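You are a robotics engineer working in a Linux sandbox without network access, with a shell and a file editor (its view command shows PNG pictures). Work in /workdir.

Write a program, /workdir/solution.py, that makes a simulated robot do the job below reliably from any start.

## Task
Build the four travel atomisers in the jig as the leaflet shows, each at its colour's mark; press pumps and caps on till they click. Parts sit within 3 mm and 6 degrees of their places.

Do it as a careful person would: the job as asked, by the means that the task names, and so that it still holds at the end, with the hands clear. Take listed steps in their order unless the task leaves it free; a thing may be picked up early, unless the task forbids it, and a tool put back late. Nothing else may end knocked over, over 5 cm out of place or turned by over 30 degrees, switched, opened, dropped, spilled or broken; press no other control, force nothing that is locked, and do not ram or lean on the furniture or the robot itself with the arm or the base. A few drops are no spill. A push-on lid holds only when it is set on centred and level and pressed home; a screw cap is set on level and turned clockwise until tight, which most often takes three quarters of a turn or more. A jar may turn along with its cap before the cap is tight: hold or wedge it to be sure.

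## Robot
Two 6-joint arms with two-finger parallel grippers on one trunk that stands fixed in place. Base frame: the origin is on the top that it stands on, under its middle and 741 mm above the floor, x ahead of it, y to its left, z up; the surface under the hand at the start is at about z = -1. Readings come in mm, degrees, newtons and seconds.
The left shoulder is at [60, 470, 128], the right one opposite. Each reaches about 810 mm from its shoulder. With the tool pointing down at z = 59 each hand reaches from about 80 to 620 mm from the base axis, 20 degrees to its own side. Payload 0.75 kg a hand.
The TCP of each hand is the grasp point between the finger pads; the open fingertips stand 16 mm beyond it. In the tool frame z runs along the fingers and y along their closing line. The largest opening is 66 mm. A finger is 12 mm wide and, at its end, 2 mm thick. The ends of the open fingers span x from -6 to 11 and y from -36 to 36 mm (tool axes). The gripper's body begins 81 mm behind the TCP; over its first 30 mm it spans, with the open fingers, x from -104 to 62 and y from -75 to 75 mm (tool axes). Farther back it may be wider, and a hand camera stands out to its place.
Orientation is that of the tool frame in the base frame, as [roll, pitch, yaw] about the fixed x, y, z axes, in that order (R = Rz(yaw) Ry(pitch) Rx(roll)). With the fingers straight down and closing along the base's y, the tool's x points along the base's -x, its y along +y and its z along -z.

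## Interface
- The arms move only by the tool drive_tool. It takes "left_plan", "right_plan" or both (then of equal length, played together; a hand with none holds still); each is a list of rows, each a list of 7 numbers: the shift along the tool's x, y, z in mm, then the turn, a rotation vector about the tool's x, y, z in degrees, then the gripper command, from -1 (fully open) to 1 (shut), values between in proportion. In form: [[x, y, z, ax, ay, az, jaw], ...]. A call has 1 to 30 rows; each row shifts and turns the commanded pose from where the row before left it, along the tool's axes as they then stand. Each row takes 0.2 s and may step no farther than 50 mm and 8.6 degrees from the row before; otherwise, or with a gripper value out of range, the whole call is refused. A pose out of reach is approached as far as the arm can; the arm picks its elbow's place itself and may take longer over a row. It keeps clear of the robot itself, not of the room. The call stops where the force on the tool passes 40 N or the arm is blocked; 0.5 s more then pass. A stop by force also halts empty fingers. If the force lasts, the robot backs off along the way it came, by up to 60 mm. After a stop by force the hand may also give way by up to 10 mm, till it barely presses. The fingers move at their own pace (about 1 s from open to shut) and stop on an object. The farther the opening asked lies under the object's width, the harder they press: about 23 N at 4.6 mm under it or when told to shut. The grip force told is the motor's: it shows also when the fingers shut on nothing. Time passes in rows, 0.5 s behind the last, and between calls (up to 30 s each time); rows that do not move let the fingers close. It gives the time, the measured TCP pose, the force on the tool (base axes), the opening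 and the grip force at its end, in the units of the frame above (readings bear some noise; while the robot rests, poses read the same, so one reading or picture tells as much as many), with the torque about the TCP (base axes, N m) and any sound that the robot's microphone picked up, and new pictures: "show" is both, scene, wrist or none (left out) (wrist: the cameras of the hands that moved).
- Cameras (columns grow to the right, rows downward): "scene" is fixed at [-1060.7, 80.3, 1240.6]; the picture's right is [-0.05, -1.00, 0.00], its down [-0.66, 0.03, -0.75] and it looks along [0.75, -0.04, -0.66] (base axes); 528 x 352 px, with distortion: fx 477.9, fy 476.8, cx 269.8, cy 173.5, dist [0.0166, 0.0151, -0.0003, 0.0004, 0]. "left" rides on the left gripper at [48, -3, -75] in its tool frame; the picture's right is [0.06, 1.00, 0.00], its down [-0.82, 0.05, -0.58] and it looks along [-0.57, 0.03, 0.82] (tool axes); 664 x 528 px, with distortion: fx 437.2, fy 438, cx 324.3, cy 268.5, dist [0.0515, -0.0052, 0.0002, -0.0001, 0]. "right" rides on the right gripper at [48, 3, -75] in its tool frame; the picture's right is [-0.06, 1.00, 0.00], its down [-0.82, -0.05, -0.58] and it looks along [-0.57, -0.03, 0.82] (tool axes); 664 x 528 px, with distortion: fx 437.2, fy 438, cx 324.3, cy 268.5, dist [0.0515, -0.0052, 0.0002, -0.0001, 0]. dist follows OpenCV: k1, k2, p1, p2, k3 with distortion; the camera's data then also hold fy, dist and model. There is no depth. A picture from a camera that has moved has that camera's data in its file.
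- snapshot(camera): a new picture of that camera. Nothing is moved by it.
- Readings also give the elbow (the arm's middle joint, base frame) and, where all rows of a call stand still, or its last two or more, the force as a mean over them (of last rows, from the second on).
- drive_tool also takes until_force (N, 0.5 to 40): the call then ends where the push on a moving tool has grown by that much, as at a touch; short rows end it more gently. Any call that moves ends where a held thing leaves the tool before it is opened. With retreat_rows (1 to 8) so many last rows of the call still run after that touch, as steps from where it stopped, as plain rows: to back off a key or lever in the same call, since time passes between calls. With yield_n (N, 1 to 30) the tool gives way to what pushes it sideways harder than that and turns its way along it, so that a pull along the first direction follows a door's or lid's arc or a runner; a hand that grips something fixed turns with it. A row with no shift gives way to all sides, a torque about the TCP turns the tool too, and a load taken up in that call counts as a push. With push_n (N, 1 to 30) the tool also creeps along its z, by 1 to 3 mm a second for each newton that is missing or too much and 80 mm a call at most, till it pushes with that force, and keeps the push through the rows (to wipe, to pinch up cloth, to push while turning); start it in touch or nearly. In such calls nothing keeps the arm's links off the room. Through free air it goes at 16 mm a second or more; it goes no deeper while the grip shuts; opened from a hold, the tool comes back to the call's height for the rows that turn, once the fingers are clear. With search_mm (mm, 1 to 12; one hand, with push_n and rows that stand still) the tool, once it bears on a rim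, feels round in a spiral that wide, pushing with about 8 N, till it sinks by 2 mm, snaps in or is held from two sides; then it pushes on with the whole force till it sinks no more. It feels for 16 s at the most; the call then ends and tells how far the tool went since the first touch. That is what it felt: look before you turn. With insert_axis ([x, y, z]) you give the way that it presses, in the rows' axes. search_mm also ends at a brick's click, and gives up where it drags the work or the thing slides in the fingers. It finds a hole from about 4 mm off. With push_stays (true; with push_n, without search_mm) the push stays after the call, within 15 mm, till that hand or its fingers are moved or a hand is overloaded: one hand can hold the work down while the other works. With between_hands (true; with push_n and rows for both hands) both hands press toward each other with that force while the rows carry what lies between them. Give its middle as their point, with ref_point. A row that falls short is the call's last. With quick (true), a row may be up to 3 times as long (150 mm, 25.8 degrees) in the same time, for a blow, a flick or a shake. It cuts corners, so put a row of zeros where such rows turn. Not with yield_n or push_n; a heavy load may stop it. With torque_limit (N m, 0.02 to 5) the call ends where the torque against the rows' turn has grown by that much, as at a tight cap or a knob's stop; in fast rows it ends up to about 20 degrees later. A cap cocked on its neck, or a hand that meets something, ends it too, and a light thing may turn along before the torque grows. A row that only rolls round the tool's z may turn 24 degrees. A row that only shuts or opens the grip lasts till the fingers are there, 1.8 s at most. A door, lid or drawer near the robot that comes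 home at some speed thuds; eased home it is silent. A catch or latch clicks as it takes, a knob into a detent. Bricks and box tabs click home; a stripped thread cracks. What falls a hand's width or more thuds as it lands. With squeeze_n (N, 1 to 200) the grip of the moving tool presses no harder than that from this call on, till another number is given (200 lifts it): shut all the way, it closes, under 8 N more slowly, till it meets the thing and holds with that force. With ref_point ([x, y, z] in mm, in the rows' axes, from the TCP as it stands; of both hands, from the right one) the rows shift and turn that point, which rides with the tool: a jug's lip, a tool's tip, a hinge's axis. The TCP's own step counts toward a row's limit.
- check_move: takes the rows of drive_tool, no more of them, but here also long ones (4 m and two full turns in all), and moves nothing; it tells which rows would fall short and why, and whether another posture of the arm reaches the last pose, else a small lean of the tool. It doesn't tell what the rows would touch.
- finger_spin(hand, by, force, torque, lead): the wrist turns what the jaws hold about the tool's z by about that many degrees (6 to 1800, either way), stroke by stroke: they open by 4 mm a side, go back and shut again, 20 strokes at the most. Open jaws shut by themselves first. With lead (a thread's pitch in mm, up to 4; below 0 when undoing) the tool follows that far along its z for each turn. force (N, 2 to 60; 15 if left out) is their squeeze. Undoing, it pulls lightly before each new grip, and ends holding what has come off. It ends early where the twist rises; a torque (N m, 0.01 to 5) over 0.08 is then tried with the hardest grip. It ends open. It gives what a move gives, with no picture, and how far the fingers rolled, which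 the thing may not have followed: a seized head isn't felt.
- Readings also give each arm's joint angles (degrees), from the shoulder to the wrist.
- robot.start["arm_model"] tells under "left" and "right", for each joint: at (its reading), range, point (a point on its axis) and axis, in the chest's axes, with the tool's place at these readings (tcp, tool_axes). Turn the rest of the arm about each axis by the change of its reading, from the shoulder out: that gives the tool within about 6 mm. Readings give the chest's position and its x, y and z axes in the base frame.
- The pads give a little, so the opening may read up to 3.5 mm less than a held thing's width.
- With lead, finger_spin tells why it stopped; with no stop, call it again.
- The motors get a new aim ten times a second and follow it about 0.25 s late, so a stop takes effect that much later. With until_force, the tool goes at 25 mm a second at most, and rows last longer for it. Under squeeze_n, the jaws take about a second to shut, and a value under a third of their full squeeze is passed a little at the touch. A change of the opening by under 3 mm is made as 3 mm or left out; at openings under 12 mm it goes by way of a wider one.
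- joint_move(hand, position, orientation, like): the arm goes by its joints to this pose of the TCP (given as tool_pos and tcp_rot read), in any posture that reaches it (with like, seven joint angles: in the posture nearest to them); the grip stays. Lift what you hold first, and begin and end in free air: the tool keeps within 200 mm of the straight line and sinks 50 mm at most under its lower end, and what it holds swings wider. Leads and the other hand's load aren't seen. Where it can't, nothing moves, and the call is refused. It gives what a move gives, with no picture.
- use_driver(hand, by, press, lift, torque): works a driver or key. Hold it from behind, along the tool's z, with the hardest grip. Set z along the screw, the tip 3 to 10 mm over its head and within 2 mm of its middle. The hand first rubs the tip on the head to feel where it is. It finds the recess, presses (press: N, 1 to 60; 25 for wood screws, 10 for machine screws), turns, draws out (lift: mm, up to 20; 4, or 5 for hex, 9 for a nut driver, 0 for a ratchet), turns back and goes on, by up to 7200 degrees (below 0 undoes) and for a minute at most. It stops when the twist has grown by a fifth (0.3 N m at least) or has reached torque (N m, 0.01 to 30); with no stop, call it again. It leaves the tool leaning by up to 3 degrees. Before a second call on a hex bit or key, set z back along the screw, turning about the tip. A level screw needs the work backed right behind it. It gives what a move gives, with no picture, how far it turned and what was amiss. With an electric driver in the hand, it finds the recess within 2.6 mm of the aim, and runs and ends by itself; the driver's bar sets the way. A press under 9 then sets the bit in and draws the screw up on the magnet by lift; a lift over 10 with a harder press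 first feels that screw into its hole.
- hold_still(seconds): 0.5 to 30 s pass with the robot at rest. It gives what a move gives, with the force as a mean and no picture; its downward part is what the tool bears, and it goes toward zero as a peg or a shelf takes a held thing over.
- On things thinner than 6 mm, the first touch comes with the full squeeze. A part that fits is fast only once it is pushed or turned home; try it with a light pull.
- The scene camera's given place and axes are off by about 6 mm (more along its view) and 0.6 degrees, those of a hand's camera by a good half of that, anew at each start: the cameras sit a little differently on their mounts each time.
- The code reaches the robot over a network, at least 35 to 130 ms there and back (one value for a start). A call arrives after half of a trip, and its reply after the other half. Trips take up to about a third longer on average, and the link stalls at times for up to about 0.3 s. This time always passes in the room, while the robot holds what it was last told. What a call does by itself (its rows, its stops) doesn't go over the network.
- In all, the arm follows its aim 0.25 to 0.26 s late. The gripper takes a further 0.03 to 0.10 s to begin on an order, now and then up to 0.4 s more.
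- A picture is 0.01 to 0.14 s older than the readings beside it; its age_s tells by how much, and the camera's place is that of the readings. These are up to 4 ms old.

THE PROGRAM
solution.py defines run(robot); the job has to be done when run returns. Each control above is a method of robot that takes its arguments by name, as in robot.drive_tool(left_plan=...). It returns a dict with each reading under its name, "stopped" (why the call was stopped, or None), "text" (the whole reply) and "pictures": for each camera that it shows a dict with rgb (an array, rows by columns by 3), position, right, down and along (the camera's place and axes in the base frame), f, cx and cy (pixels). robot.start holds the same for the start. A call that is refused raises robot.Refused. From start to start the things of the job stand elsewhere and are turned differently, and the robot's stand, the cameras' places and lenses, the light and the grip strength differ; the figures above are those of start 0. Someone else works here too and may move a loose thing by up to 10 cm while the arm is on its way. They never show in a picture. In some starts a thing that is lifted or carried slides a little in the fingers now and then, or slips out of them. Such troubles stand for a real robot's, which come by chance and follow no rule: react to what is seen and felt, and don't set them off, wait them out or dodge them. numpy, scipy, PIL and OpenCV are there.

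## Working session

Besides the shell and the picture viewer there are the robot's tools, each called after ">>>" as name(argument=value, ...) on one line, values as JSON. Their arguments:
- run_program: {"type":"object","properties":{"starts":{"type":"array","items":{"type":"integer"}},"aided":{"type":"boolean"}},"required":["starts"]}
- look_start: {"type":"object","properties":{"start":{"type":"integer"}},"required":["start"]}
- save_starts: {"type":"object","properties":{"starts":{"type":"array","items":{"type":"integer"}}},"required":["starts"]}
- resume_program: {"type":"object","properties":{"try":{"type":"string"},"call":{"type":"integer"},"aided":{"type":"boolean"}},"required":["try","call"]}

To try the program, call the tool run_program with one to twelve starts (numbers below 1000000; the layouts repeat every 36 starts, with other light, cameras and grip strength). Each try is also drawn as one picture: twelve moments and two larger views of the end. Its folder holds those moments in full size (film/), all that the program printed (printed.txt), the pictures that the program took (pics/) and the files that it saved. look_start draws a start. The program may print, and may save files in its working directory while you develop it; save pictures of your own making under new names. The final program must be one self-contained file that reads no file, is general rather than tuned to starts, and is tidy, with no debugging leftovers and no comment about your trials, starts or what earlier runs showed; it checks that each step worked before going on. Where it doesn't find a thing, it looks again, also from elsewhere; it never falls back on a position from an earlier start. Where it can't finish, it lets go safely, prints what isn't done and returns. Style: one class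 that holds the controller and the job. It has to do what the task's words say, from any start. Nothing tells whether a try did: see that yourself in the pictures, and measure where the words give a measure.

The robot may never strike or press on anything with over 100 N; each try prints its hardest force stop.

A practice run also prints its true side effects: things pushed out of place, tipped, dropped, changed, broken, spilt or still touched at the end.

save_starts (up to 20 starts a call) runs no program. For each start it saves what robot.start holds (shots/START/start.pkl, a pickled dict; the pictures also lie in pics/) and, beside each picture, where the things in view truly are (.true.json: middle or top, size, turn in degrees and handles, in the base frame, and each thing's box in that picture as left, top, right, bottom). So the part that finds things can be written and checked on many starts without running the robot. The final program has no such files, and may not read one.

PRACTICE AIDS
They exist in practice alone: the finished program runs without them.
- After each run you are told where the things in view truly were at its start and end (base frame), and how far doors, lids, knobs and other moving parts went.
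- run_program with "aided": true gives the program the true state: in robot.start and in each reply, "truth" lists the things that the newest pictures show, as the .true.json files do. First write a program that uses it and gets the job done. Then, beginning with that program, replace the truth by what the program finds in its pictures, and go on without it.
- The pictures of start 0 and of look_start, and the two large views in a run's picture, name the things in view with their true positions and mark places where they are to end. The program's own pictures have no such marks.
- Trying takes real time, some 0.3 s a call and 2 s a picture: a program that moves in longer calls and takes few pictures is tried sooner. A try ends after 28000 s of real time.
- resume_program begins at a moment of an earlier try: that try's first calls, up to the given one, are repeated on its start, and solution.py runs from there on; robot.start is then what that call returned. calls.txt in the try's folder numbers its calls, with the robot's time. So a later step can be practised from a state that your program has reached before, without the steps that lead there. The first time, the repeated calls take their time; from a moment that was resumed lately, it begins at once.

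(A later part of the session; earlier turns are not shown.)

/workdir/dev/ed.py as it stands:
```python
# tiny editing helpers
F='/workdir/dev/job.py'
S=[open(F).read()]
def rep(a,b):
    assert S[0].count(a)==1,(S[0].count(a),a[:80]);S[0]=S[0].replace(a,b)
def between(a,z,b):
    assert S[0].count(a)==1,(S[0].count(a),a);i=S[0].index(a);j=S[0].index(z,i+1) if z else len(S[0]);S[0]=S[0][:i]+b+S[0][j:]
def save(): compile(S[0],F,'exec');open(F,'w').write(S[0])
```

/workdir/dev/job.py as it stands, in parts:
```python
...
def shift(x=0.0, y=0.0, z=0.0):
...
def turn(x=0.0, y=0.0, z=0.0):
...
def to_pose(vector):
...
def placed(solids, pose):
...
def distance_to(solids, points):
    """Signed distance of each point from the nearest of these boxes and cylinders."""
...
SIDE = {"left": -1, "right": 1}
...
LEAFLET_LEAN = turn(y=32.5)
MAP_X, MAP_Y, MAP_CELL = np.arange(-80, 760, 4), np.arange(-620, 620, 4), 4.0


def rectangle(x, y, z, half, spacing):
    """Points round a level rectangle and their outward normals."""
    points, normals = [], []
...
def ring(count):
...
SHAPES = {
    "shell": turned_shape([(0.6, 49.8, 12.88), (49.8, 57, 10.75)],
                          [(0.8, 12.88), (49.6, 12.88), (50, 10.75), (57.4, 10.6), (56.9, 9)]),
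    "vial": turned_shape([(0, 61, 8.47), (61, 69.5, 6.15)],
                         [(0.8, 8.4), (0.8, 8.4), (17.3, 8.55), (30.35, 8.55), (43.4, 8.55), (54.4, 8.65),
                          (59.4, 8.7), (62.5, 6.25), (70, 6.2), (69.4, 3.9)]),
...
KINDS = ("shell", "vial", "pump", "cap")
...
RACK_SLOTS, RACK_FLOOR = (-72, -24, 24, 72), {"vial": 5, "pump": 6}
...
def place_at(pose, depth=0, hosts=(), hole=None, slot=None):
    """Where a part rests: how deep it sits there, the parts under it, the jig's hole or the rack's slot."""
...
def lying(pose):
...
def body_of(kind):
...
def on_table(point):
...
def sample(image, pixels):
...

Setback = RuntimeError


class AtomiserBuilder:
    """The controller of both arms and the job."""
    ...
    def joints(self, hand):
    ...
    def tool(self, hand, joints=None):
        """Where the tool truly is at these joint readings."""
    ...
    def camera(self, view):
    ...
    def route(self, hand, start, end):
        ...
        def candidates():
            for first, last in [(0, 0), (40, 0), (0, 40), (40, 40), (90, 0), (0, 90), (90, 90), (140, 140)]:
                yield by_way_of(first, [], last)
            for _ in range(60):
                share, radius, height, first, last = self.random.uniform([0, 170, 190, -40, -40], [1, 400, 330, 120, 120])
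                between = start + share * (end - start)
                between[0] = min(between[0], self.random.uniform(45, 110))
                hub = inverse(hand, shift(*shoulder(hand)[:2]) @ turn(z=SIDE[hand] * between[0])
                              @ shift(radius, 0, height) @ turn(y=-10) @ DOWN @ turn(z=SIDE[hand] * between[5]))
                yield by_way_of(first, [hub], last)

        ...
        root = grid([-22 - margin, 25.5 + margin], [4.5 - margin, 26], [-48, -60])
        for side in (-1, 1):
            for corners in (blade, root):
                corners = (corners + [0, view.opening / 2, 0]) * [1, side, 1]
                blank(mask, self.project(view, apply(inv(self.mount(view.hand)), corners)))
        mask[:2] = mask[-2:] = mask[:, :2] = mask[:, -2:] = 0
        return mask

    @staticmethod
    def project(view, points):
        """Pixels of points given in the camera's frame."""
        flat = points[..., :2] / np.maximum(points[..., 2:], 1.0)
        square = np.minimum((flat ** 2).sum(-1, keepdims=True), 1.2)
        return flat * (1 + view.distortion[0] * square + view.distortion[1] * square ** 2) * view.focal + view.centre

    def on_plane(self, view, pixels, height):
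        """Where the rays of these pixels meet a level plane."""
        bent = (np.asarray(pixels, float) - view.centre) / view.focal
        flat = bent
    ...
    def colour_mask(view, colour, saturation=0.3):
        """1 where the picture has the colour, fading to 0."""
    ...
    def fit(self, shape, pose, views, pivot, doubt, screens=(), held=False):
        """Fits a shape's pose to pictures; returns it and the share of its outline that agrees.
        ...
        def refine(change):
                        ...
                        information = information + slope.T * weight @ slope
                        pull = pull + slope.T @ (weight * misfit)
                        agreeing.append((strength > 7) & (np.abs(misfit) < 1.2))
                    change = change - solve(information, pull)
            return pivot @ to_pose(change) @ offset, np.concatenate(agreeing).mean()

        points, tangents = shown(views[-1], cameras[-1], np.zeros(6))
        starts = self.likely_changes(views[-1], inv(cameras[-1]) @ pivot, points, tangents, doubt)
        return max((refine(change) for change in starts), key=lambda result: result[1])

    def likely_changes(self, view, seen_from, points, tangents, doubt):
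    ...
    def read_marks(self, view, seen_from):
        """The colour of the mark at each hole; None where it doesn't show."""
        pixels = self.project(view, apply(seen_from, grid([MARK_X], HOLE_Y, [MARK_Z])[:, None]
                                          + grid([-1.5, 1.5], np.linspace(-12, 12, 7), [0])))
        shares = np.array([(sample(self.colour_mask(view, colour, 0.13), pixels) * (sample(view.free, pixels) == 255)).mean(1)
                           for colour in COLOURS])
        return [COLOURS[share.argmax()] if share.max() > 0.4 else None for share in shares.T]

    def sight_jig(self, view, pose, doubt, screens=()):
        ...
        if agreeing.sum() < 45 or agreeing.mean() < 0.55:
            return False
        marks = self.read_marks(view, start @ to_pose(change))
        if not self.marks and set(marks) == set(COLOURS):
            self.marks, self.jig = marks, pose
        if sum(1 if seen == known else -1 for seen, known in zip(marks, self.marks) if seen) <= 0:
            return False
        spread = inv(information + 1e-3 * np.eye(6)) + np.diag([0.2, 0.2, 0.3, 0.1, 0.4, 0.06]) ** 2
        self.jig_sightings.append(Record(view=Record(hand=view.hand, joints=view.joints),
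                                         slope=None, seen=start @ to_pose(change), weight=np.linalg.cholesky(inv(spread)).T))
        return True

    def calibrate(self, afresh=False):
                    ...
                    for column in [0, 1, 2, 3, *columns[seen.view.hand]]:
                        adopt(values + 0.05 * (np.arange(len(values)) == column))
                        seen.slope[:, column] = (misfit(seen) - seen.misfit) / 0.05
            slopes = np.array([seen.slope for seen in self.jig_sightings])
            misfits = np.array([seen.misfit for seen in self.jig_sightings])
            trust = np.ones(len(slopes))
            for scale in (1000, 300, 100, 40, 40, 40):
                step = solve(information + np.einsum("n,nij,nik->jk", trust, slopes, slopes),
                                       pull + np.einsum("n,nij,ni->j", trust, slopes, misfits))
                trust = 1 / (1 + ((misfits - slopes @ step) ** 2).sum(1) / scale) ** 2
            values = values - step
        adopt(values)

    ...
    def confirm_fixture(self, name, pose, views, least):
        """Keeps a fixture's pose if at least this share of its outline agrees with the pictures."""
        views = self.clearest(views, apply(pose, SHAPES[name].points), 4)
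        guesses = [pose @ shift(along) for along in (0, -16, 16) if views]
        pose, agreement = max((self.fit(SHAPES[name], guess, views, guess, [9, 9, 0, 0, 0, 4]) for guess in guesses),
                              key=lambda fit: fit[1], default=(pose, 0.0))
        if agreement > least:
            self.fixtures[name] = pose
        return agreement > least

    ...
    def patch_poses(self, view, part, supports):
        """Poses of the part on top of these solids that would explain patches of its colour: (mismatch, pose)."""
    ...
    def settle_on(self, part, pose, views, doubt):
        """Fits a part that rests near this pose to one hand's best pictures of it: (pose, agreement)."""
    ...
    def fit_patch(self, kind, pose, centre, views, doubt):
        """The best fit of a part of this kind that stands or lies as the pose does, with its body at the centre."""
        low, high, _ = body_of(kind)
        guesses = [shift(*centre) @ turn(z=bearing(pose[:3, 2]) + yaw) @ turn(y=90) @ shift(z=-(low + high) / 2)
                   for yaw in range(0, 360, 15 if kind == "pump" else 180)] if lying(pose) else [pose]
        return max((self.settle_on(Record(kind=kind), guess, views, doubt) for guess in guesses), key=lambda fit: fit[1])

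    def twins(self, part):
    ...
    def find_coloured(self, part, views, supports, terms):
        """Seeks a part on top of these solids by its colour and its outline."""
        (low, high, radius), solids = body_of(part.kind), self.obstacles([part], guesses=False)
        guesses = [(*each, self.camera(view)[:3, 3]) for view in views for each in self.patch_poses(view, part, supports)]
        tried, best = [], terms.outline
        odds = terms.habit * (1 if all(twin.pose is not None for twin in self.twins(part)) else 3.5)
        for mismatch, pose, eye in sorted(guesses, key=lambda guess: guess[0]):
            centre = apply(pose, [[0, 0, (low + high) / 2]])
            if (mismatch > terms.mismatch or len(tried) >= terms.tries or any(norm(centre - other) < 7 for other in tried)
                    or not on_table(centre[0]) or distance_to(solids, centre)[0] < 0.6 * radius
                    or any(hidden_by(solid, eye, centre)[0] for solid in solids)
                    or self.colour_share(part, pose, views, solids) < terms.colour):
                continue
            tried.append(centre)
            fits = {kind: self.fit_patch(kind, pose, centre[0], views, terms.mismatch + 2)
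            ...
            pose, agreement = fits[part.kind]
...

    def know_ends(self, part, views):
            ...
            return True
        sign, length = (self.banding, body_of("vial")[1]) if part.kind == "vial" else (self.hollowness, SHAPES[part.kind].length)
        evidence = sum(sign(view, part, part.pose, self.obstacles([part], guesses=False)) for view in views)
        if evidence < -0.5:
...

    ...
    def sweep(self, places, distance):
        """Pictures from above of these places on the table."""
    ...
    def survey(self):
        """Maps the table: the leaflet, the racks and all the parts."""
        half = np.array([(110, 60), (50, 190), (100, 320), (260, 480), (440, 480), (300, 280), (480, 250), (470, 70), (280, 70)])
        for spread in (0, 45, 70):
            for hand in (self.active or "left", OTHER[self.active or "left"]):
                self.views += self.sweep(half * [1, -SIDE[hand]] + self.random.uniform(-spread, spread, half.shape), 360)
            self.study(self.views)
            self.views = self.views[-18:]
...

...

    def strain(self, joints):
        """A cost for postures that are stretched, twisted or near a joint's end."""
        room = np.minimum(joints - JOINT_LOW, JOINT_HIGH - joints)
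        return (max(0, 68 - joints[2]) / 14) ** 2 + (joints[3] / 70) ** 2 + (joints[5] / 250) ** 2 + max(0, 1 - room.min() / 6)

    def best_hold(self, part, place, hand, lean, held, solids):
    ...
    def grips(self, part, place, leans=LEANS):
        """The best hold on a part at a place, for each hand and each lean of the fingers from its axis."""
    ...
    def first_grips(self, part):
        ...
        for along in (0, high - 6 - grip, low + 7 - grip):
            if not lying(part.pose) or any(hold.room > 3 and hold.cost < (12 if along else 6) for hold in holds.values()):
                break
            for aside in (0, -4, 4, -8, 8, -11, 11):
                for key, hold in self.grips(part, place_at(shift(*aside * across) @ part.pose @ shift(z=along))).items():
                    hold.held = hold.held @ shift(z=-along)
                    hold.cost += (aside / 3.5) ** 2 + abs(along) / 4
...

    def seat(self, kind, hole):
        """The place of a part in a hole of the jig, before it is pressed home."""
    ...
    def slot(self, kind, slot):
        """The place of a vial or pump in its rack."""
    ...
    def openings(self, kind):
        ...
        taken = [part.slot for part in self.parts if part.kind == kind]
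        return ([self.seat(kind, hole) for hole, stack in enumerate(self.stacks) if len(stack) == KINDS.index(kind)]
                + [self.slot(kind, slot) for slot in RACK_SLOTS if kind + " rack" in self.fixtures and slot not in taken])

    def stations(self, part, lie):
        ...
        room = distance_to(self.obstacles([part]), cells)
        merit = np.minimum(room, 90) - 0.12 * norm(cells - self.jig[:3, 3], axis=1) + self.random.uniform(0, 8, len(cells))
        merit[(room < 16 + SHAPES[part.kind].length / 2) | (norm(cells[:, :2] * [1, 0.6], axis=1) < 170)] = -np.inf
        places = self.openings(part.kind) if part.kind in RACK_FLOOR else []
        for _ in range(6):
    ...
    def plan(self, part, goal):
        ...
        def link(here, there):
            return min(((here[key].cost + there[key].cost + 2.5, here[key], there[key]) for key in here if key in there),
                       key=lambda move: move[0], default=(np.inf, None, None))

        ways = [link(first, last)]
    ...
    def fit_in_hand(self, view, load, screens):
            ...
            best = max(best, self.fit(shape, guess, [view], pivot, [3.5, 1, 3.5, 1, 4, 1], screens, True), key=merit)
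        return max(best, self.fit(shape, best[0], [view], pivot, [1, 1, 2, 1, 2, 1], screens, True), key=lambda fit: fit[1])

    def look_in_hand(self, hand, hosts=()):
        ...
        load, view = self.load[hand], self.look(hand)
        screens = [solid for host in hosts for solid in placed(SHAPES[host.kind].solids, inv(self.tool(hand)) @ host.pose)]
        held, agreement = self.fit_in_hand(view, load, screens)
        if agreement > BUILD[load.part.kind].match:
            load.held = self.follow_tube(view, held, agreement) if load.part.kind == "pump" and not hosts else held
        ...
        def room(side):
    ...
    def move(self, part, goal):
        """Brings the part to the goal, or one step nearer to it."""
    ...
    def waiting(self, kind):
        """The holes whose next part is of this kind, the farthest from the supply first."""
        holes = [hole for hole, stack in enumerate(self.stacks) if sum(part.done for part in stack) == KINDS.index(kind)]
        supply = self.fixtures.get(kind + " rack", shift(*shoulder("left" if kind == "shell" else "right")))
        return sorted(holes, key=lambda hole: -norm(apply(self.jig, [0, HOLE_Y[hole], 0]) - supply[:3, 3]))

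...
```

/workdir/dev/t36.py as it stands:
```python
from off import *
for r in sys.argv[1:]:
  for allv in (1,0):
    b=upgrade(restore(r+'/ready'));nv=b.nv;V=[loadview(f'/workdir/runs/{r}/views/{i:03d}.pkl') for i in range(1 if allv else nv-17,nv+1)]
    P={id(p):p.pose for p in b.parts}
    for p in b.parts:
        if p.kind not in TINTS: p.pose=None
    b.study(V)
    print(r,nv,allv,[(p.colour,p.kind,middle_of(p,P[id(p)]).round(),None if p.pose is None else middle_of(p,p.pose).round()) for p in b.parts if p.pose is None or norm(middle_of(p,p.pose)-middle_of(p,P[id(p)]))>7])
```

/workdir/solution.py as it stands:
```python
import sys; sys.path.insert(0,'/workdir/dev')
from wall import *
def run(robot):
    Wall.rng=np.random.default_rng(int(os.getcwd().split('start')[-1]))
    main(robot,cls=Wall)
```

```bash
cd /workdir/dev; python - <<'E'
from ed import *
rep('''                share, radius, height, first, last = self.random.uniform([0, 170, 190, -40, -40], [1, 400, 330, 120, 120])
''','''                share, radius, height = self.random.uniform([0, 170, 190], [1, 400, 330])
                first, last = self.random.uniform(-40, 120, 2)
''')
rep('''        shares = np.array([(sample(self.colour_mask(view, colour, 0.13), pixels) * (sample(view.free, pixels) == 255)).mean(1)
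''','''        shown = sample(view.free, pixels) == 255
        shares = np.array([(sample(self.colour_mask(view, colour, 0.13), pixels) * shown).mean(1)
''')
rep('''        self.jig_sightings.append(Record(view=Record(hand=view.hand, joints=view.joints),
                                         slope=None, seen=start @ to_pose(change), weight=np.linalg.cholesky(inv(spread)).T))
''','''        self.jig_sightings.append(Record(view=Record(hand=view.hand, joints=view.joints), slope=None,
                                         seen=start @ to_pose(change), weight=np.linalg.cholesky(inv(spread)).T))
''')
rep('''                                       pull + np.einsum(''','''                             pull + np.einsum(''')
rep('''        return max((self.settle_on(Record(kind=kind), guess, views, doubt) for guess in guesses), key=lambda fit: fit[1])
''','''        return best_fit(self.settle_on(Record(kind=kind), guess, views, doubt) for guess in guesses)
''')
rep('''        return max((refine(change) for change in starts), key=lambda result: result[1])
''','''        return best_fit(refine(change) for change in starts)
''')
rep('''        return max(best, self.fit(shape, best[0], [view], pivot, [1, 1, 2, 1, 2, 1], screens, True), key=lambda fit: fit[1])
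''','''        return best_fit([best, self.fit(shape, best[0], [view], pivot, [1, 1, 2, 1, 2, 1], screens, True)])
''')
rep('''        pose, agreement = max((self.fit(SHAPES[name], guess, views, guess, [9, 9, 0, 0, 0, 4]) for guess in guesses),
                              key=lambda fit: fit[1], default=(pose, 0.0))
''','''        pose, agreement = best_fit(self.fit(SHAPES[name], guess, views, guess, [9, 9, 0, 0, 0, 4]) for guess in guesses)
''')
rep('''

Setback = RuntimeError
''','''

def best_fit(fits):
    """Of these (pose, agreement) pairs, the one that agrees most."""
    return max(fits, key=lambda fit: fit[1], default=(None, 0.0))


Setback = RuntimeError
''')
rep('''        guesses = [(*each, self.camera(view)[:3, 3]) for view in views for each in self.patch_poses(view, part, supports)]
''','''        guesses = [(*each, self.camera(view)[:3, 3])
                   for view in views for each in self.patch_poses(view, part, supports)]
''')
rep('''            if (mismatch > terms.mismatch or len(tried) >= terms.tries or any(norm(centre - other) < 7 for other in tried)
                    or not on_table(centre[0]) or distance_to(solids, centre)[0] < 0.6 * radius
''','''            if mismatch > terms.mismatch or len(tried) >= terms.tries:
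                break
            if (any(norm(centre - other) < 7 for other in tried)
                    or not on_table(centre[0]) or distance_to(solids, centre)[0] < 0.6 * radius
''')
rep('''        sign, length = (self.banding, body_of("vial")[1]) if part.kind == "vial" else (self.hollowness, SHAPES[part.kind].length)
''','''        sign = self.banding if part.kind == "vial" else self.hollowness
        length = body_of("vial")[1] if part.kind == "vial" else SHAPES[part.kind].length
''')
rep('''        half = np.array([(110, 60), (50, 190), (100, 320), (260, 480), (440, 480), (300, 280), (480, 250), (470, 70), (280, 70)])
''','')
rep('''                self.views += self.sweep(half * [1, -SIDE[hand]] + self.random.uniform(-spread, spread, half.shape), 360)
''','''                places = SURVEY_POINTS * [1, -SIDE[hand]] + self.random.uniform(-spread, spread, SURVEY_POINTS.shape)
                self.views += self.sweep(places, 360)
''')
rep('''np.arange(-620, 620, 4), 4.0
''','''np.arange(-620, 620, 4), 4.0
# Pictures aimed at these points cover the left half of the table; mirrored, the right half.
SURVEY_POINTS = np.array([(110, 60), (50, 190), (100, 320), (260, 480), (440, 480),
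                          (300, 280), (480, 250), (470, 70), (280, 70)])
''')
rep('''    def strain(self, joints):
''','''    @staticmethod
    def strain(joints):
''')
rep('''        return (max(0, 68 - joints[2]) / 14) ** 2 + (joints[3] / 70) ** 2 + (joints[5] / 250) ** 2 + max(0, 1 - room.min() / 6)
''','''        stretch, twist = (max(0, 68 - joints[2]) / 14) ** 2, (joints[3] / 70) ** 2 + (joints[5] / 250) ** 2
        return stretch + twist + max(0, 1 - room.min() / 6)
''')
rep('''            if not lying(part.pose) or any(hold.room > 3 and hold.cost < (12 if along else 6) for hold in holds.values()):
                break
            for aside in (0, -4, 4, -8, 8, -11, 11):
                for key, hold in self.grips(part, place_at(shift(*aside * across) @ part.pose @ shift(z=along))).items():
''','''            bearable = 12 if along else 6
            if not lying(part.pose) or any(hold.room > 3 and hold.cost < bearable for hold in holds.values()):
                break
            for aside in (0, -4, 4, -8, 8, -11, 11):
                place = place_at(shift(*aside * across) @ part.pose @ shift(z=along))
                for key, hold in self.grips(part, place).items():
''')
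rep('''        return ([self.seat(kind, hole) for hole, stack in enumerate(self.stacks) if len(stack) == KINDS.index(kind)]
                + [self.slot(kind, slot) for slot in RACK_SLOTS if kind + " rack" in self.fixtures and slot not in taken])
''','''        holes = [hole for hole, stack in enumerate(self.stacks) if len(stack) == KINDS.index(kind)]
        slots = [slot for slot in RACK_SLOTS if kind + " rack" in self.fixtures and slot not in taken]
        return [self.seat(kind, hole) for hole in holes] + [self.slot(kind, slot) for slot in slots]
''')
rep('''        merit = np.minimum(room, 90) - 0.12 * norm(cells - self.jig[:3, 3], axis=1) + self.random.uniform(0, 8, len(cells))
''','''        merit = np.minimum(room, 90) - 0.12 * norm(cells - self.jig[:3, 3], axis=1)
        merit += self.random.uniform(0, 8, len(cells))
''')
rep('''            return min(((here[key].cost + there[key].cost + 2.5, here[key], there[key]) for key in here if key in there),
                       key=lambda move: move[0], default=(np.inf, None, None))
''','''            moves = [(here[key].cost + there[key].cost + 2.5, here[key], there[key]) for key in here if key in there]
            return min(moves, key=lambda move: move[0], default=(np.inf, None, None))
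''')
rep('''        screens = [solid for host in hosts for solid in placed(SHAPES[host.kind].solids, inv(self.tool(hand)) @ host.pose)]
''','''        screens = [solid for host in hosts
                   for solid in placed(SHAPES[host.kind].solids, inv(self.tool(hand)) @ host.pose)]
''')
rep('''        holes = [hole for hole, stack in enumerate(self.stacks) if sum(part.done for part in stack) == KINDS.index(kind)]
''','''        holes = [hole for hole, stack in enumerate(self.stacks)
                 if sum(part.done for part in stack) == KINDS.index(kind)]
''')
save()
E
awk 'length>120' job.py; cp job.py ../solution.py; wc -l ../solution.py; python t36.py 030_start20; df -h /workdir | tail -1
```

```text
        guesses += [place.pose @ shift(z=place.depth - 6) @ turn(*tilt * axis) for tilt in (13, 27) for axis in ring(10)]
1878 ../solution.py
030_start20 40 1 []
030_start20 40 0 []
/dev/vda        252G   13G   70G  15% /
```

```bash
cd /workdir/dev; python - <<'E'
from ed import *
rep('''turn(*tilt * axis) for tilt in (13, 27) for axis in ring(10)]''','''turn(*tilt * axis)
                    for tilt in (13, 27) for axis in ring(10)]''')
save()
E
cp job.py ../solution.py; python -c "import ast;ast.parse(open('/workdir/solution.py').read())"
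```

```text
(no output)
```

>>> run_program(starts=[112,113,114,115,116,117,118,119,120,121,122,123])

```text
start 112: the program ran to its end; ended at 1506 s after 1131 calls; force stops 0; side effects: none; picture: runs/039_start112/film.png
truly, at the start (base frame, mm): pink shell middle [337.0, 134.0, 26.0], turned 163.0 degrees; glass vial middle [408.0, 260.0, 37.0], turned -75.0 degrees; gold shell middle [347.0, -95.0, 26.0], turned 42.0 degrees; glass vial middle [420.0, 214.0, 37.0], turned -75.0 degrees; teal shell middle [114.0, 322.0, 26.0], turned -159.0 degrees; glass vial middle [432.0, 168.0, 37.0], turned -75.0 degrees; purple shell middle [428.0, 5.0, 26.0], turned 95.0 degrees; glass vial middle [445.0, 121.0, 37.0], turned -75.0 degrees; spray pump middle [448.0, -207.0, 42.0], turned -84.0 degrees; pink cap middle [333.0, -190.0, 10.0], turned 131.0 degrees; spray pump middle [453.0, -254.0, 42.0], turned -84.0 degrees; gold cap middle [306.0, -341.0, 10.0], turned -60.0 degrees; spray pump middle [458.0, -302.0, 42.0], turned -84.0 degrees; teal cap middle [367.0, 26.0, 10.0], turned -55.0 degrees; spray pump middle [463.0, -350.0, 42.0], turned -84.0 degrees; purple cap middle [209.0, -429.0, 10.0], turned 83.0 degrees
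truly, at the end (base frame, mm): pink shell middle [302.0, 33.0, 32.0], turned 149.0 degrees; gold shell middle [304.0, -22.0, 32.0], turned -50.0 degrees; teal shell middle [306.0, -76.0, 32.0], turned 72.0 degrees; purple shell middle [307.0, -130.0, 32.0], turned 96.0 degrees; glass vial middle [307.0, -130.0, 41.0], turned 171.0 degrees; pink cap middle [302.0, 33.0, 75.0], turned -54.0 degrees; gold cap middle [304.0, -22.0, 75.0], turned 109.0 degrees; teal cap middle [306.0, -76.0, 75.0], turned 59.0 degrees; spray pump middle [307.0, -130.0, 54.0], turned -46.0 degrees; purple cap middle [307.0, -130.0, 75.0], turned 100.0 degrees; pump holder middle [455.0, -279.0, 27.0], turned -84.0 degrees; vial holder middle [424.0, 192.0, 11.0], turned -76.0 degrees
Atomiser pink: built
Atomiser gold: built
Atomiser teal: built
Atomiser purple: built

start 113: the program ran to its end; ended at 1377 s after 1084 calls; force stops 0; side effects: none; picture: runs/039_start113/film.png
truly, at the start (base frame, mm): pink shell middle [265.0, 428.0, 25.0], turned -78.0 degrees; glass vial middle [296.0, 229.0, 36.0], turned -81.0 degrees; gold shell middle [490.0, 172.0, 25.0], turned -63.0 degrees; glass vial middle [304.0, 182.0, 36.0], turned -81.0 degrees; teal shell middle [385.0, 14.0, 25.0], turned -172.0 degrees; glass vial middle [311.0, 134.0, 36.0], turned -81.0 degrees; purple shell middle [332.0, -24.0, 25.0], turned 58.0 degrees; glass vial middle [319.0, 87.0, 36.0], turned -81.0 degrees; spray pump middle [337.0, -303.0, 41.0], turned -98.0 degrees; pink cap middle [187.0, -357.0, 9.0], turned 0.0 degrees; spray pump middle [330.0, -351.0, 41.0], turned -98.0 degrees; gold cap middle [370.0, -191.0, 9.0], turned -66.0 degrees; spray pump middle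 [323.0, -398.0, 41.0], turned -98.0 degrees; teal cap middle [525.0, -457.0, 9.0], turned 16.0 degrees; spray pump middle [316.0, -446.0, 41.0], turned -98.0 degrees; purple cap middle [200.0, -253.0, 9.0], turned 69.0 degrees
truly, at the end (base frame, mm): pink shell middle [263.0, 12.0, 31.0], turned -134.0 degrees; teal shell middle [264.0, -97.0, 31.0], turned -150.0 degrees; purple shell middle [264.0, -151.0, 31.0], turned 73.0 degrees; pink cap middle [263.0, 12.0, 74.0], turned -22.0 degrees; gold cap middle [263.0, -43.0, 74.0], turned -170.0 degrees; teal cap middle [264.0, -97.0, 74.0], turned -14.0 degrees; spray pump middle [264.0, -150.0, 53.0], turned -49.0 degrees; purple cap middle [264.0, -151.0, 74.0], turned 48.0 degrees; pump holder middle [325.0, -375.0, 26.0], turned -98.0 degrees; vial holder middle [307.0, 158.0, 10.0], turned -81.0 degrees
Atomiser pink: built
Atomiser gold: built
Atomiser teal: built
Atomiser purple: built

start 114: the program ran to its end; ended at 1557 s after 1195 calls; force stops 0; side effects: none; picture: runs/039_start114/film.png
truly, at the start (base frame, mm): pink shell middle [198.0, 272.0, 28.0], turned -117.0 degrees; glass vial middle [298.0, 414.0, 39.0], turned -95.0 degrees; gold shell middle [94.0, 298.0, 28.0], turned 21.0 degrees; glass vial middle [294.0, 366.0, 39.0], turned -95.0 degrees; teal shell middle [140.0, 129.0, 28.0], turned 78.0 degrees; glass vial middle [290.0, 319.0, 39.0], turned -95.0 degrees; purple shell middle [458.0, 256.0, 28.0], turned -56.0 degrees; glass vial middle [286.0, 271.0, 39.0], turned -95.0 degrees; spray pump middle [199.0, -153.0, 44.0], turned -86.0 degrees; pink cap middle [275.0, 112.0, 12.0], turned 42.0 degrees; spray pump middle [202.0, -201.0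, 44.0], turned -86.0 degrees; gold cap middle [288.0, -297.0, 12.0], turned -40.0 degrees; spray pump middle [205.0, -249.0, 44.0], turned -86.0 degrees; teal cap middle [129.0, -235.0, 12.0], turned 135.0 degrees; purple cap middle [241.0, -430.0, 12.0], turned -103.0 degrees; leaflet middle [549.0, -41.0, 132.0], turned -91.0 degrees
truly, at the end (base frame, mm): pink shell middle [226.0, 121.0, 34.0], turned -129.0 degrees; gold shell middle [225.0, 66.0, 34.0], turned 63.0 degrees; glass vial middle [225.0, 66.0, 43.0], turned -141.0 degrees; teal shell middle [223.0, 13.0, 34.0], turned 85.0 degrees; glass vial middle [223.0, 12.0, 43.0], turned -133.0 degrees; purple shell middle [222.0, -42.0, 34.0], turned -97.0 degrees; pink cap middle [226.0, 121.0, 77.0], turned -3.0 degrees; spray pump middle [225.0, 66.0, 56.0], turned -75.0 degrees; gold cap middle [225.0, 66.0, 77.0], turned 94.0 degrees; spray pump middle [223.0, 12.0, 56.0], turned -70.0 degrees; teal cap middle [223.0, 13.0, 77.0], turned 30.0 degrees; spray pump middle [222.0, -41.0, 56.0], turned -65.0 degrees; purple cap middle [222.0, -42.0, 77.0], turned -1.0 degrees; vial holder middle [293.0, 343.0, 13.0], turned -95.0 degrees; pump holder middle [203.0, -226.0, 29.0], turned -86.0 degrees
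Atomiser pink: built
Atomiser gold: built
Atomiser teal: built
Atomiser purple: built

start 115: the program ran to its end; ended at 1415 s after 1004 calls; force stops 0; side effects: none; picture: runs/039_start115/film.png
truly, at the start (base frame, mm): pink shell middle [241.0, 436.0, 24.0], turned 148.0 degrees; glass vial middle [246.0, 352.0, 35.0], turned -88.0 degrees; gold shell middle [361.0, -9.0, 24.0], turned 69.0 degrees; glass vial middle [247.0, 304.0, 35.0], turned -88.0 degrees; teal shell middle [77.0, 208.0, 24.0], turned 37.0 degrees; glass vial middle [249.0, 256.0, 35.0], turned -88.0 degrees; purple shell middle [335.0, 390.0, 24.0], turned 23.0 degrees; glass vial middle [250.0, 208.0, 35.0], turned -88.0 degrees; spray pump middle [376.0, -75.0, 40.0], turned -106.0 degrees; pink cap middle [162.0, -6.0, 8.0], turned 152.0 degrees; spray pump middle [362.0, -121.0, 40.0], turned -106.0 degrees; spray pump middle [349.0, -167.0, 40.0], turned -106.0 degrees; teal cap middle [368.0, 157.0, 8.0], turned -139.0 degrees; spray pump middle [336.0, -213.0, 40.0], turned -106.0 degrees; purple cap middle [178.0, -343.0, 8.0], turned 132.0 degrees; pump holder middle [356.0, -144.0, 25.0], turned -106.0 degrees
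truly, at the end (base frame, mm): pink shell middle [278.0, 109.0, 30.0], turned 131.0 degrees; gold shell middle [285.0, 56.0, 30.0], turned 66.0 degrees; teal shell middle [291.0, 2.0, 30.0], turned 61.0 degrees; purple shell middle [298.0, -52.0, 30.0], turned -25.0 degrees; glass vial middle [298.0, -52.0, 39.0], turned -100.0 degrees; pink cap middle [278.0, 109.0, 73.0], turned -40.0 degrees; gold cap middle [285.0, 56.0, 73.0], turned -78.0 degrees; teal cap middle [291.0, 2.0, 73.0], turned -126.0 degrees; spray pump middle [298.0, -52.0, 52.0], turned -90.0 degrees; purple cap middle [298.0, -52.0, 73.0], turned 166.0 degrees; vial holder middle [247.0, 281.0, 9.0], turned -89.0 degrees; pump holder middle [356.0, -145.0, 25.0], turned -106.0 degrees
Atomiser pink: built
Atomiser gold: built
Atomiser teal: built
Atomiser purple: built

start 116: the program ran to its end; ended at 1411 s after 1069 calls; force stops 0; side effects: none; picture: runs/039_start116/film.png
truly, at the start (base frame, mm): pink shell middle [367.0, 402.0, 25.0], turned -60.0 degrees; glass vial middle [262.0, 299.0, 36.0], turned -58.0 degrees; gold shell middle [173.0, -41.0, 25.0], turned 62.0 degrees; glass vial middle [287.0, 258.0, 36.0], turned -58.0 degrees; teal shell middle [426.0, 193.0, 25.0], turned -11.0 degrees; glass vial middle [312.0, 217.0, 36.0], turned -58.0 degrees; purple shell middle [351.0, -132.0, 25.0], turned -169.0 degrees; glass vial middle [337.0, 177.0, 36.0], turned -58.0 degrees; spray pump middle [379.0, -240.0, 41.0], turned -84.0 degrees; pink cap middle [451.0, -150.0, 9.0], turned 117.0 degrees; spray pump middle [384.0, -288.0, 41.0], turned -84.0 degrees; gold cap middle [509.0, -416.0, 9.0], turned -21.0 degrees; spray pump middle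 [390.0, -335.0, 41.0], turned -84.0 degrees; teal cap middle [248.0, -457.0, 9.0], turned 52.0 degrees; spray pump middle [395.0, -383.0, 41.0], turned -84.0 degrees; purple cap middle [221.0, 9.0, 9.0], turned -156.0 degrees
truly, at the end (base frame, mm): pink shell middle [284.0, 30.0, 31.0], turned -108.0 degrees; glass vial middle [284.0, 31.0, 40.0], turned -79.0 degrees; gold shell middle [290.0, -23.0, 31.0], turned 48.0 degrees; glass vial middle [290.0, -23.0, 40.0], turned -81.0 degrees; teal shell middle [296.0, -77.0, 31.0], turned -40.0 degrees; glass vial middle [296.0, -77.0, 40.0], turned -76.0 degrees; purple shell middle [302.0, -131.0, 31.0], turned -147.0 degrees; glass vial middle [302.0, -131.0, 40.0], turned 135.0 degrees; spray pump middle [284.0, 31.0, 54.0], turned -55.0 degrees; pink cap middle [284.0, 30.0, 75.0], turned 79.0 degrees; spray pump middle [290.0, -23.0, 54.0], turned -55.0 degrees; gold cap middle [290.0, -23.0, 75.0], turned 109.0 degrees; spray pump middle [296.0, -77.0, 54.0], turned -49.0 degrees; teal cap middle [296.0, -77.0, 75.0], turned 91.0 degrees; spray pump middle [302.0, -131.0, 54.0], turned -46.0 degrees; purple cap middle [302.0, -131.0, 75.0], turned 83.0 degrees
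Atomiser pink: built
Atomiser gold: built
Atomiser teal: built
Atomiser purple: built

start 117: the program ran to its end; ended at 1525 s after 1177 calls; force stops 0; side effects: none; picture: runs/039_start117/film.png
truly, at the start (base frame, mm): pink shell middle [135.0, 247.0, 19.0], turned -96.0 degrees; glass vial middle [325.0, 320.0, 30.0], turned -108.0 degrees; gold shell middle [125.0, -109.0, 19.0], turned 74.0 degrees; glass vial middle [310.0, 275.0, 30.0], turned -108.0 degrees; teal shell middle [393.0, 119.0, 19.0], turned 167.0 degrees; glass vial middle [295.0, 229.0, 30.0], turned -108.0 degrees; purple shell middle [315.0, 3.0, 19.0], turned 89.0 degrees; glass vial middle [280.0, 184.0, 30.0], turned -108.0 degrees; pink cap middle [168.0, -207.0, 3.0], turned 178.0 degrees; teal cap middle [75.0, -323.0, 3.0], turned 64.0 degrees; purple cap middle [303.0, -118.0, 3.0], turned -43.0 degrees; leaflet middle [475.0, -201.0, 123.0], turned -111.0 degrees; pump holder middle [217.0, -290.0, 20.0], turned -104.0 degrees; vial holder middle [302.0, 252.0, 4.0], turned -108.0 degrees
truly, at the end (base frame, mm): pink shell middle [237.0, 66.0, 25.0], turned -95.0 degrees; gold shell middle [224.0, 14.0, 25.0], turned 69.0 degrees; glass vial middle [224.0, 14.0, 34.0], turned -141.0 degrees; teal shell middle [211.0, -39.0, 25.0], turned 143.0 degrees; purple shell middle [198.0, -92.0, 25.0], turned 97.0 degrees; pink cap middle [237.0, 66.0, 68.0], turned 132.0 degrees; spray pump middle [224.0, 14.0, 47.0], turned -87.0 degrees; gold cap middle [224.0, 14.0, 68.0], turned 148.0 degrees; teal cap middle [211.0, -39.0, 68.0], turned 150.0 degrees; purple cap middle [198.0, -92.0, 68.0], turned 96.0 degrees; pump holder middle [215.0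, -291.0, 20.0], turned -104.0 degrees; vial holder middle [301.0, 254.0, 4.0], turned -109.0 degrees; leaflet middle [475.0, -201.0, 123.0], turned -111.0 degrees
Atomiser pink: built
Atomiser gold: built
Atomiser teal: built
Atomiser purple: built

start 118: the program ran to its end; ended at 1437 s after 1092 calls; force stops 0; side effects: none; picture: runs/039_start118/film.png
truly, at the start (base frame, mm): pink shell middle [46.0, 121.0, 26.0], turned -90.0 degrees; glass vial middle [223.0, 434.0, 37.0], turned -78.0 degrees; gold shell middle [50.0, 64.0, 26.0], turned 13.0 degrees; glass vial middle [233.0, 387.0, 37.0], turned -78.0 degrees; teal shell middle [126.0, 180.0, 26.0], turned -72.0 degrees; glass vial middle [243.0, 340.0, 37.0], turned -78.0 degrees; purple shell middle [324.0, 138.0, 26.0], turned -153.0 degrees; glass vial middle [253.0, 293.0, 37.0], turned -78.0 degrees; spray pump middle [196.0, -70.0, 42.0], turned -78.0 degrees; pink cap middle [296.0, 75.0, 10.0], turned -5.0 degrees; spray pump middle [206.0, -117.0, 42.0], turned -78.0 degrees; gold cap middle [116.0, 9.0, 10.0], turned 32.0 degrees; spray pump middle [216.0, -164.0, 42.0], turned -78.0 degrees; teal cap middle [90.0, 227.0, 10.0], turned 129.0 degrees; spray pump middle [227.0, -211.0, 42.0], turned -78.0 degrees; purple cap middle [122.0, -173.0, 10.0], turned 177.0 degrees
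truly, at the end (base frame, mm): pink shell middle [184.0, 191.0, 32.0], turned -79.0 degrees; gold shell middle [196.0, 138.0, 32.0], turned 21.0 degrees; purple shell middle [220.0, 33.0, 32.0], turned -174.0 degrees; pink cap middle [184.0, 191.0, 75.0], turned -28.0 degrees; gold cap middle [196.0, 138.0, 75.0], turned -38.0 degrees; teal cap middle [208.0, 86.0, 75.0], turned -70.0 degrees; purple cap middle [220.0, 33.0, 75.0], turned -34.0 degrees; vial holder middle [236.0, 366.0, 11.0], turned -78.0 degrees; leaflet middle [498.0, 220.0, 130.0], turned -61.0 degrees; pump holder middle [211.0, -140.0, 27.0], turned -78.0 degrees
Atomiser pink: built
Atomiser gold: built
Atomiser teal: built
Atomiser purple: built

start 119: the program ran to its end; ended at 1417 s after 1060 calls; force stops 0; side effects: none; picture: runs/039_start119/film.png
truly, at the start (base frame, mm): pink shell middle [351.0, 121.0, 19.0], turned -83.0 degrees; glass vial middle [229.0, 452.0, 30.0], turned -83.0 degrees; gold shell middle [314.0, 217.0, 19.0], turned -3.0 degrees; glass vial middle [235.0, 404.0, 30.0], turned -83.0 degrees; teal shell middle [397.0, 155.0, 19.0], turned 126.0 degrees; glass vial middle [240.0, 356.0, 30.0], turned -83.0 degrees; purple shell middle [198.0, 69.0, 19.0], turned 107.0 degrees; glass vial middle [246.0, 309.0, 30.0], turned -83.0 degrees; spray pump middle [340.0, -39.0, 35.0], turned -85.0 degrees; pink cap middle [452.0, -139.0, 3.0], turned 113.0 degrees; spray pump middle [344.0, -86.0, 35.0], turned -85.0 degrees; gold cap middle [39.0, 123.0, 3.0], turned -161.0 degrees; spray pump middle [348.0, -134.0, 35.0], turned -85.0 degrees; teal cap middle [245.0, -157.0, 3.0], turned 6.0 degrees; spray pump middle [352.0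, -182.0, 35.0], turned -85.0 degrees; purple cap middle [397.0, -306.0, 3.0], turned -146.0 degrees
truly, at the end (base frame, mm): pink shell middle [251.0, 209.0, 25.0], turned -93.0 degrees; gold shell middle [257.0, 155.0, 25.0], turned -15.0 degrees; teal shell middle [264.0, 101.0, 25.0], turned 105.0 degrees; purple shell middle [272.0, 47.0, 25.0], turned 112.0 degrees; pink cap middle [251.0, 209.0, 68.0], turned -71.0 degrees; gold cap middle [257.0, 155.0, 68.0], turned -135.0 degrees; teal cap middle [264.0, 101.0, 68.0], turned -24.0 degrees; purple cap middle [272.0, 47.0, 68.0], turned -81.0 degrees; vial holder middle [237.0, 381.0, 4.0], turned -83.0 degrees
Atomiser pink: built
Atomiser gold: built
Atomiser teal: built
Atomiser purple: built

start 120: the program ran to its end; ended at 1391 s after 1028 calls; force stops 0; side effects: none; picture: runs/039_start120/film.png
truly, at the start (base frame, mm): pink shell middle [219.0, -15.0, 22.0], turned 89.0 degrees; glass vial middle [339.0, 307.0, 33.0], turned -85.0 degrees; gold shell middle [107.0, 329.0, 22.0], turned -36.0 degrees; glass vial middle [344.0, 259.0, 33.0], turned -85.0 degrees; teal shell middle [220.0, 185.0, 22.0], turned 86.0 degrees; glass vial middle [348.0, 212.0, 33.0], turned -85.0 degrees; purple shell middle [175.0, -125.0, 22.0], turned -56.0 degrees; glass vial middle [353.0, 164.0, 33.0], turned -85.0 degrees; spray pump middle [344.0, -240.0, 38.0], turned -100.0 degrees; pink cap middle [494.0, -332.0, 6.0], turned -106.0 degrees; spray pump middle [335.0, -287.0, 38.0], turned -100.0 degrees; gold cap middle [148.0, -215.0, 6.0], turned 68.0 degrees; spray pump middle [327.0, -335.0, 38.0], turned -100.0 degrees; teal cap middle [240.0, -156.0, 6.0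], turned -130.0 degrees; spray pump middle [318.0, -382.0, 38.0], turned -100.0 degrees; purple cap middle [198.0, -289.0, 6.0], turned 25.0 degrees
truly, at the end (base frame, mm): pink shell middle [296.0, 25.0, 28.0], turned 101.0 degrees; teal shell middle [302.0, -83.0, 28.0], turned 50.0 degrees; purple shell middle [306.0, -137.0, 28.0], turned -76.0 degrees; pink cap middle [296.0, 25.0, 72.0], turned -122.0 degrees; gold cap middle [299.0, -29.0, 72.0], turned 143.0 degrees; teal cap middle [302.0, -83.0, 72.0], turned 72.0 degrees; purple cap middle [306.0, -137.0, 72.0], turned 112.0 degrees; pump holder middle [330.0, -311.0, 23.0], turned -100.0 degrees; vial holder middle [344.0, 237.0, 7.0], turned -84.0 degrees
Atomiser pink: built
Atomiser gold: built
Atomiser teal: built
Atomiser purple: built

start 121: the program ran to its end; ended at 1327 s after 1016 calls; force stops 0; side effects: none; picture: runs/039_start121/film.png
truly, at the start (base frame, mm): pink shell middle [129.0, 315.0, 24.0], turned -157.0 degrees; glass vial middle [249.0, 408.0, 35.0], turned -70.0 degrees; gold shell middle [404.0, -72.0, 24.0], turned -155.0 degrees; glass vial middle [265.0, 363.0, 35.0], turned -70.0 degrees; teal shell middle [413.0, 216.0, 24.0], turned 10.0 degrees; glass vial middle [282.0, 318.0, 35.0], turned -70.0 degrees; purple shell middle [113.0, 207.0, 24.0], turned 132.0 degrees; glass vial middle [298.0, 273.0, 35.0], turned -70.0 degrees; spray pump middle [257.0, -109.0, 40.0], turned -85.0 degrees; pink cap middle [335.0, -369.0, 8.0], turned 73.0 degrees; spray pump middle [261.0, -157.0, 40.0], turned -85.0 degrees; gold cap middle [192.0, -189.0, 8.0], turned 70.0 degrees; spray pump middle [265.0, -205.0, 40.0], turned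 -85.0 degrees; teal cap middle [398.0, 114.0, 8.0], turned -172.0 degrees; spray pump middle [269.0, -253.0, 40.0], turned -85.0 degrees; purple cap middle [191.0, 4.0, 8.0], turned -26.0 degrees
truly, at the end (base frame, mm): pink shell middle [299.0, 116.0, 30.0], turned -161.0 degrees; gold shell middle [302.0, 62.0, 30.0], turned -122.0 degrees; teal shell middle [305.0, 8.0, 30.0], turned -18.0 degrees; purple shell middle [308.0, -46.0, 30.0], turned 148.0 degrees; pink cap middle [299.0, 116.0, 73.0], turned -73.0 degrees; gold cap middle [302.0, 62.0, 73.0], turned 18.0 degrees; teal cap middle [305.0, 8.0, 73.0], turned -109.0 degrees; purple cap middle [308.0, -46.0, 73.0], turned -5.0 degrees; vial holder middle [272.0, 342.0, 9.0], turned -70.0 degrees; pump holder middle [263.0, -182.0, 25.0], turned -85.0 degrees
Atomiser pink: built
Atomiser gold: built
Atomiser teal: built
Atomiser purple: built

start 122: the program ran to its end; ended at 1470 s after 1185 calls; force stops 0; side effects: none; picture: runs/039_start122/film.png
truly, at the start (base frame, mm): pink shell middle [152.0, 99.0, 26.0], turned 134.0 degrees; glass vial middle [337.0, 263.0, 37.0], turned -115.0 degrees; gold shell middle [127.0, 286.0, 26.0], turned 34.0 degrees; glass vial middle [316.0, 220.0, 37.0], turned -115.0 degrees; teal shell middle [139.0, 221.0, 26.0], turned -22.0 degrees; glass vial middle [296.0, 176.0, 37.0], turned -115.0 degrees; purple shell middle [269.0, 362.0, 26.0], turned -129.0 degrees; glass vial middle [276.0, 133.0, 37.0], turned -115.0 degrees; spray pump middle [336.0, -225.0, 42.0], turned -101.0 degrees; pink cap middle [206.0, -231.0, 10.0], turned -1.0 degrees; spray pump middle [327.0, -272.0, 42.0], turned -101.0 degrees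; gold cap middle [469.0, -169.0, 10.0], turned -28.0 degrees; spray pump middle [318.0, -319.0, 42.0], turned -101.0 degrees; teal cap middle [458.0, -44.0, 10.0], turned -78.0 degrees; spray pump middle [309.0, -366.0, 42.0], turned -101.0 degrees; purple cap middle [192.0, -62.0, 10.0], turned -150.0 degrees
truly, at the end (base frame, mm): pink shell middle [314.0, 31.0, 32.0], turned 133.0 degrees; gold shell middle [314.0, -23.0, 32.0], turned 72.0 degrees; teal shell middle [315.0, -77.0, 32.0], turned 8.0 degrees; purple shell middle [315.0, -131.0, 32.0], turned -49.0 degrees; pink cap middle [314.0, 31.0, 75.0], turned 120.0 degrees; gold cap middle [314.0, -23.0, 75.0], turned 111.0 degrees; teal cap middle [315.0, -77.0, 75.0], turned 117.0 degrees; purple cap middle [315.0, -131.0, 75.0], turned 76.0 degrees; pump holder middle [321.0, -297.0, 27.0], turned -101.0 degrees; vial holder middle [305.0, 198.0, 11.0], turned -114.0 degrees
Atomiser pink: built
Atomiser gold: built
Atomiser teal: built
Atomiser purple: built

start 123: the program ran to its end; ended at 1430 s after 1104 calls; force stops 0; side effects: none; picture: runs/039_start123/film.png
truly, at the start (base frame, mm): pink shell middle [318.0, -36.0, 28.0], turned 76.0 degrees; glass vial middle [224.0, 341.0, 39.0], turned -39.0 degrees; gold shell middle [384.0, 87.0, 28.0], turned -61.0 degrees; glass vial middle [261.0, 311.0, 39.0], turned -39.0 degrees; teal shell middle [259.0, 77.0, 28.0], turned 30.0 degrees; glass vial middle [298.0, 280.0, 39.0], turned -39.0 degrees; purple shell middle [329.0, 39.0, 28.0], turned -28.0 degrees; glass vial middle [335.0, 250.0, 39.0], turned -39.0 degrees; spray pump middle [327.0, -148.0, 44.0], turned -51.0 degrees; pink cap middle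 [191.0, -151.0, 12.0], turned -140.0 degrees; spray pump middle [357.0, -185.0, 44.0], turned -51.0 degrees; gold cap middle [247.0, -219.0, 12.0], turned 133.0 degrees; spray pump middle [388.0, -222.0, 44.0], turned -51.0 degrees; teal cap middle [97.0, 84.0, 12.0], turned -33.0 degrees; spray pump middle [418.0, -259.0, 44.0], turned -51.0 degrees; purple cap middle [94.0, -55.0, 12.0], turned 168.0 degrees
truly, at the end (base frame, mm): pink shell middle [219.0, 85.0, 34.0], turned 70.0 degrees; gold shell middle [230.0, 33.0, 34.0], turned -82.0 degrees; teal shell middle [242.0, -20.0, 34.0], turned -55.0 degrees; purple shell middle [253.0, -73.0, 34.0], turned -26.0 degrees; glass vial middle [252.0, -73.0, 43.0], turned -70.0 degrees; pink cap middle [219.0, 85.0, 77.0], turned -85.0 degrees; gold cap middle [230.0, 33.0, 77.0], turned 117.0 degrees; teal cap middle [242.0, -20.0, 77.0], turned -151.0 degrees; spray pump middle [252.0, -73.0, 56.0], turned -19.0 degrees; purple cap middle [253.0, -73.0, 77.0], turned 5.0 degrees; vial holder middle [274.0, 300.0, 13.0], turned -39.0 degrees; pump holder middle [372.0, -204.0, 29.0], turned -51.0 degrees
Atomiser pink: built
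Atomiser gold: built
Atomiser teal: built
Atomiser purple: built
```

```bash
cd /workdir; cp solution.py dev/job_039.py; ls runs/039_start112 runs/039_start112/film; ls runs/039_start112/pics | tail -5; sed -n 1,5p runs/039_start112/calls.txt | cut -c1-250; for d in runs/039_start*; do echo $d snap $(grep -c snap $d/calls.txt) thud $(grep -c thud $d/calls.txt) stop $(grep -c -i stopped $d/calls.txt); done
```

```text
runs/039_start112:
calls.txt
film
film.png
pics
printed.txt
solution.py

runs/039_start112/film:
00_0s.png
01_52s.png
02_92s.png
03_146s.png
04_247s.png
05_379s.png
06_519s.png
07_713s.png
08_877s.png
09_1087s.png
10_1276s.png
11_1506s.png
981_left.png
989_left.json
989_left.png
994_left.json
994_left.png
1 1.3 s joint_move
2 5.5 s drive_tool
3 6.2 s joint_move
4 7.0 s joint_move
5 9.4 s drive_tool
runs/039_start112 snap 0 thud 0 stop 0
runs/039_start113 snap 0 thud 0 stop 0
runs/039_start114 snap 0 thud 0 stop 0
runs/039_start115 snap 0 thud 0 stop 0
runs/039_start116 snap 0 thud 0 stop 0
runs/039_start117 snap 0 thud 0 stop 0
runs/039_start118 snap 0 thud 0 stop 0
runs/039_start119 snap 0 thud 0 stop 0
runs/039_start120 snap 0 thud 0 stop 0
runs/039_start121 snap 0 thud 0 stop 0
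runs/039_start122 snap 0 thud 0 stop 0
runs/039_start123 snap 0 thud 0 stop 0
```

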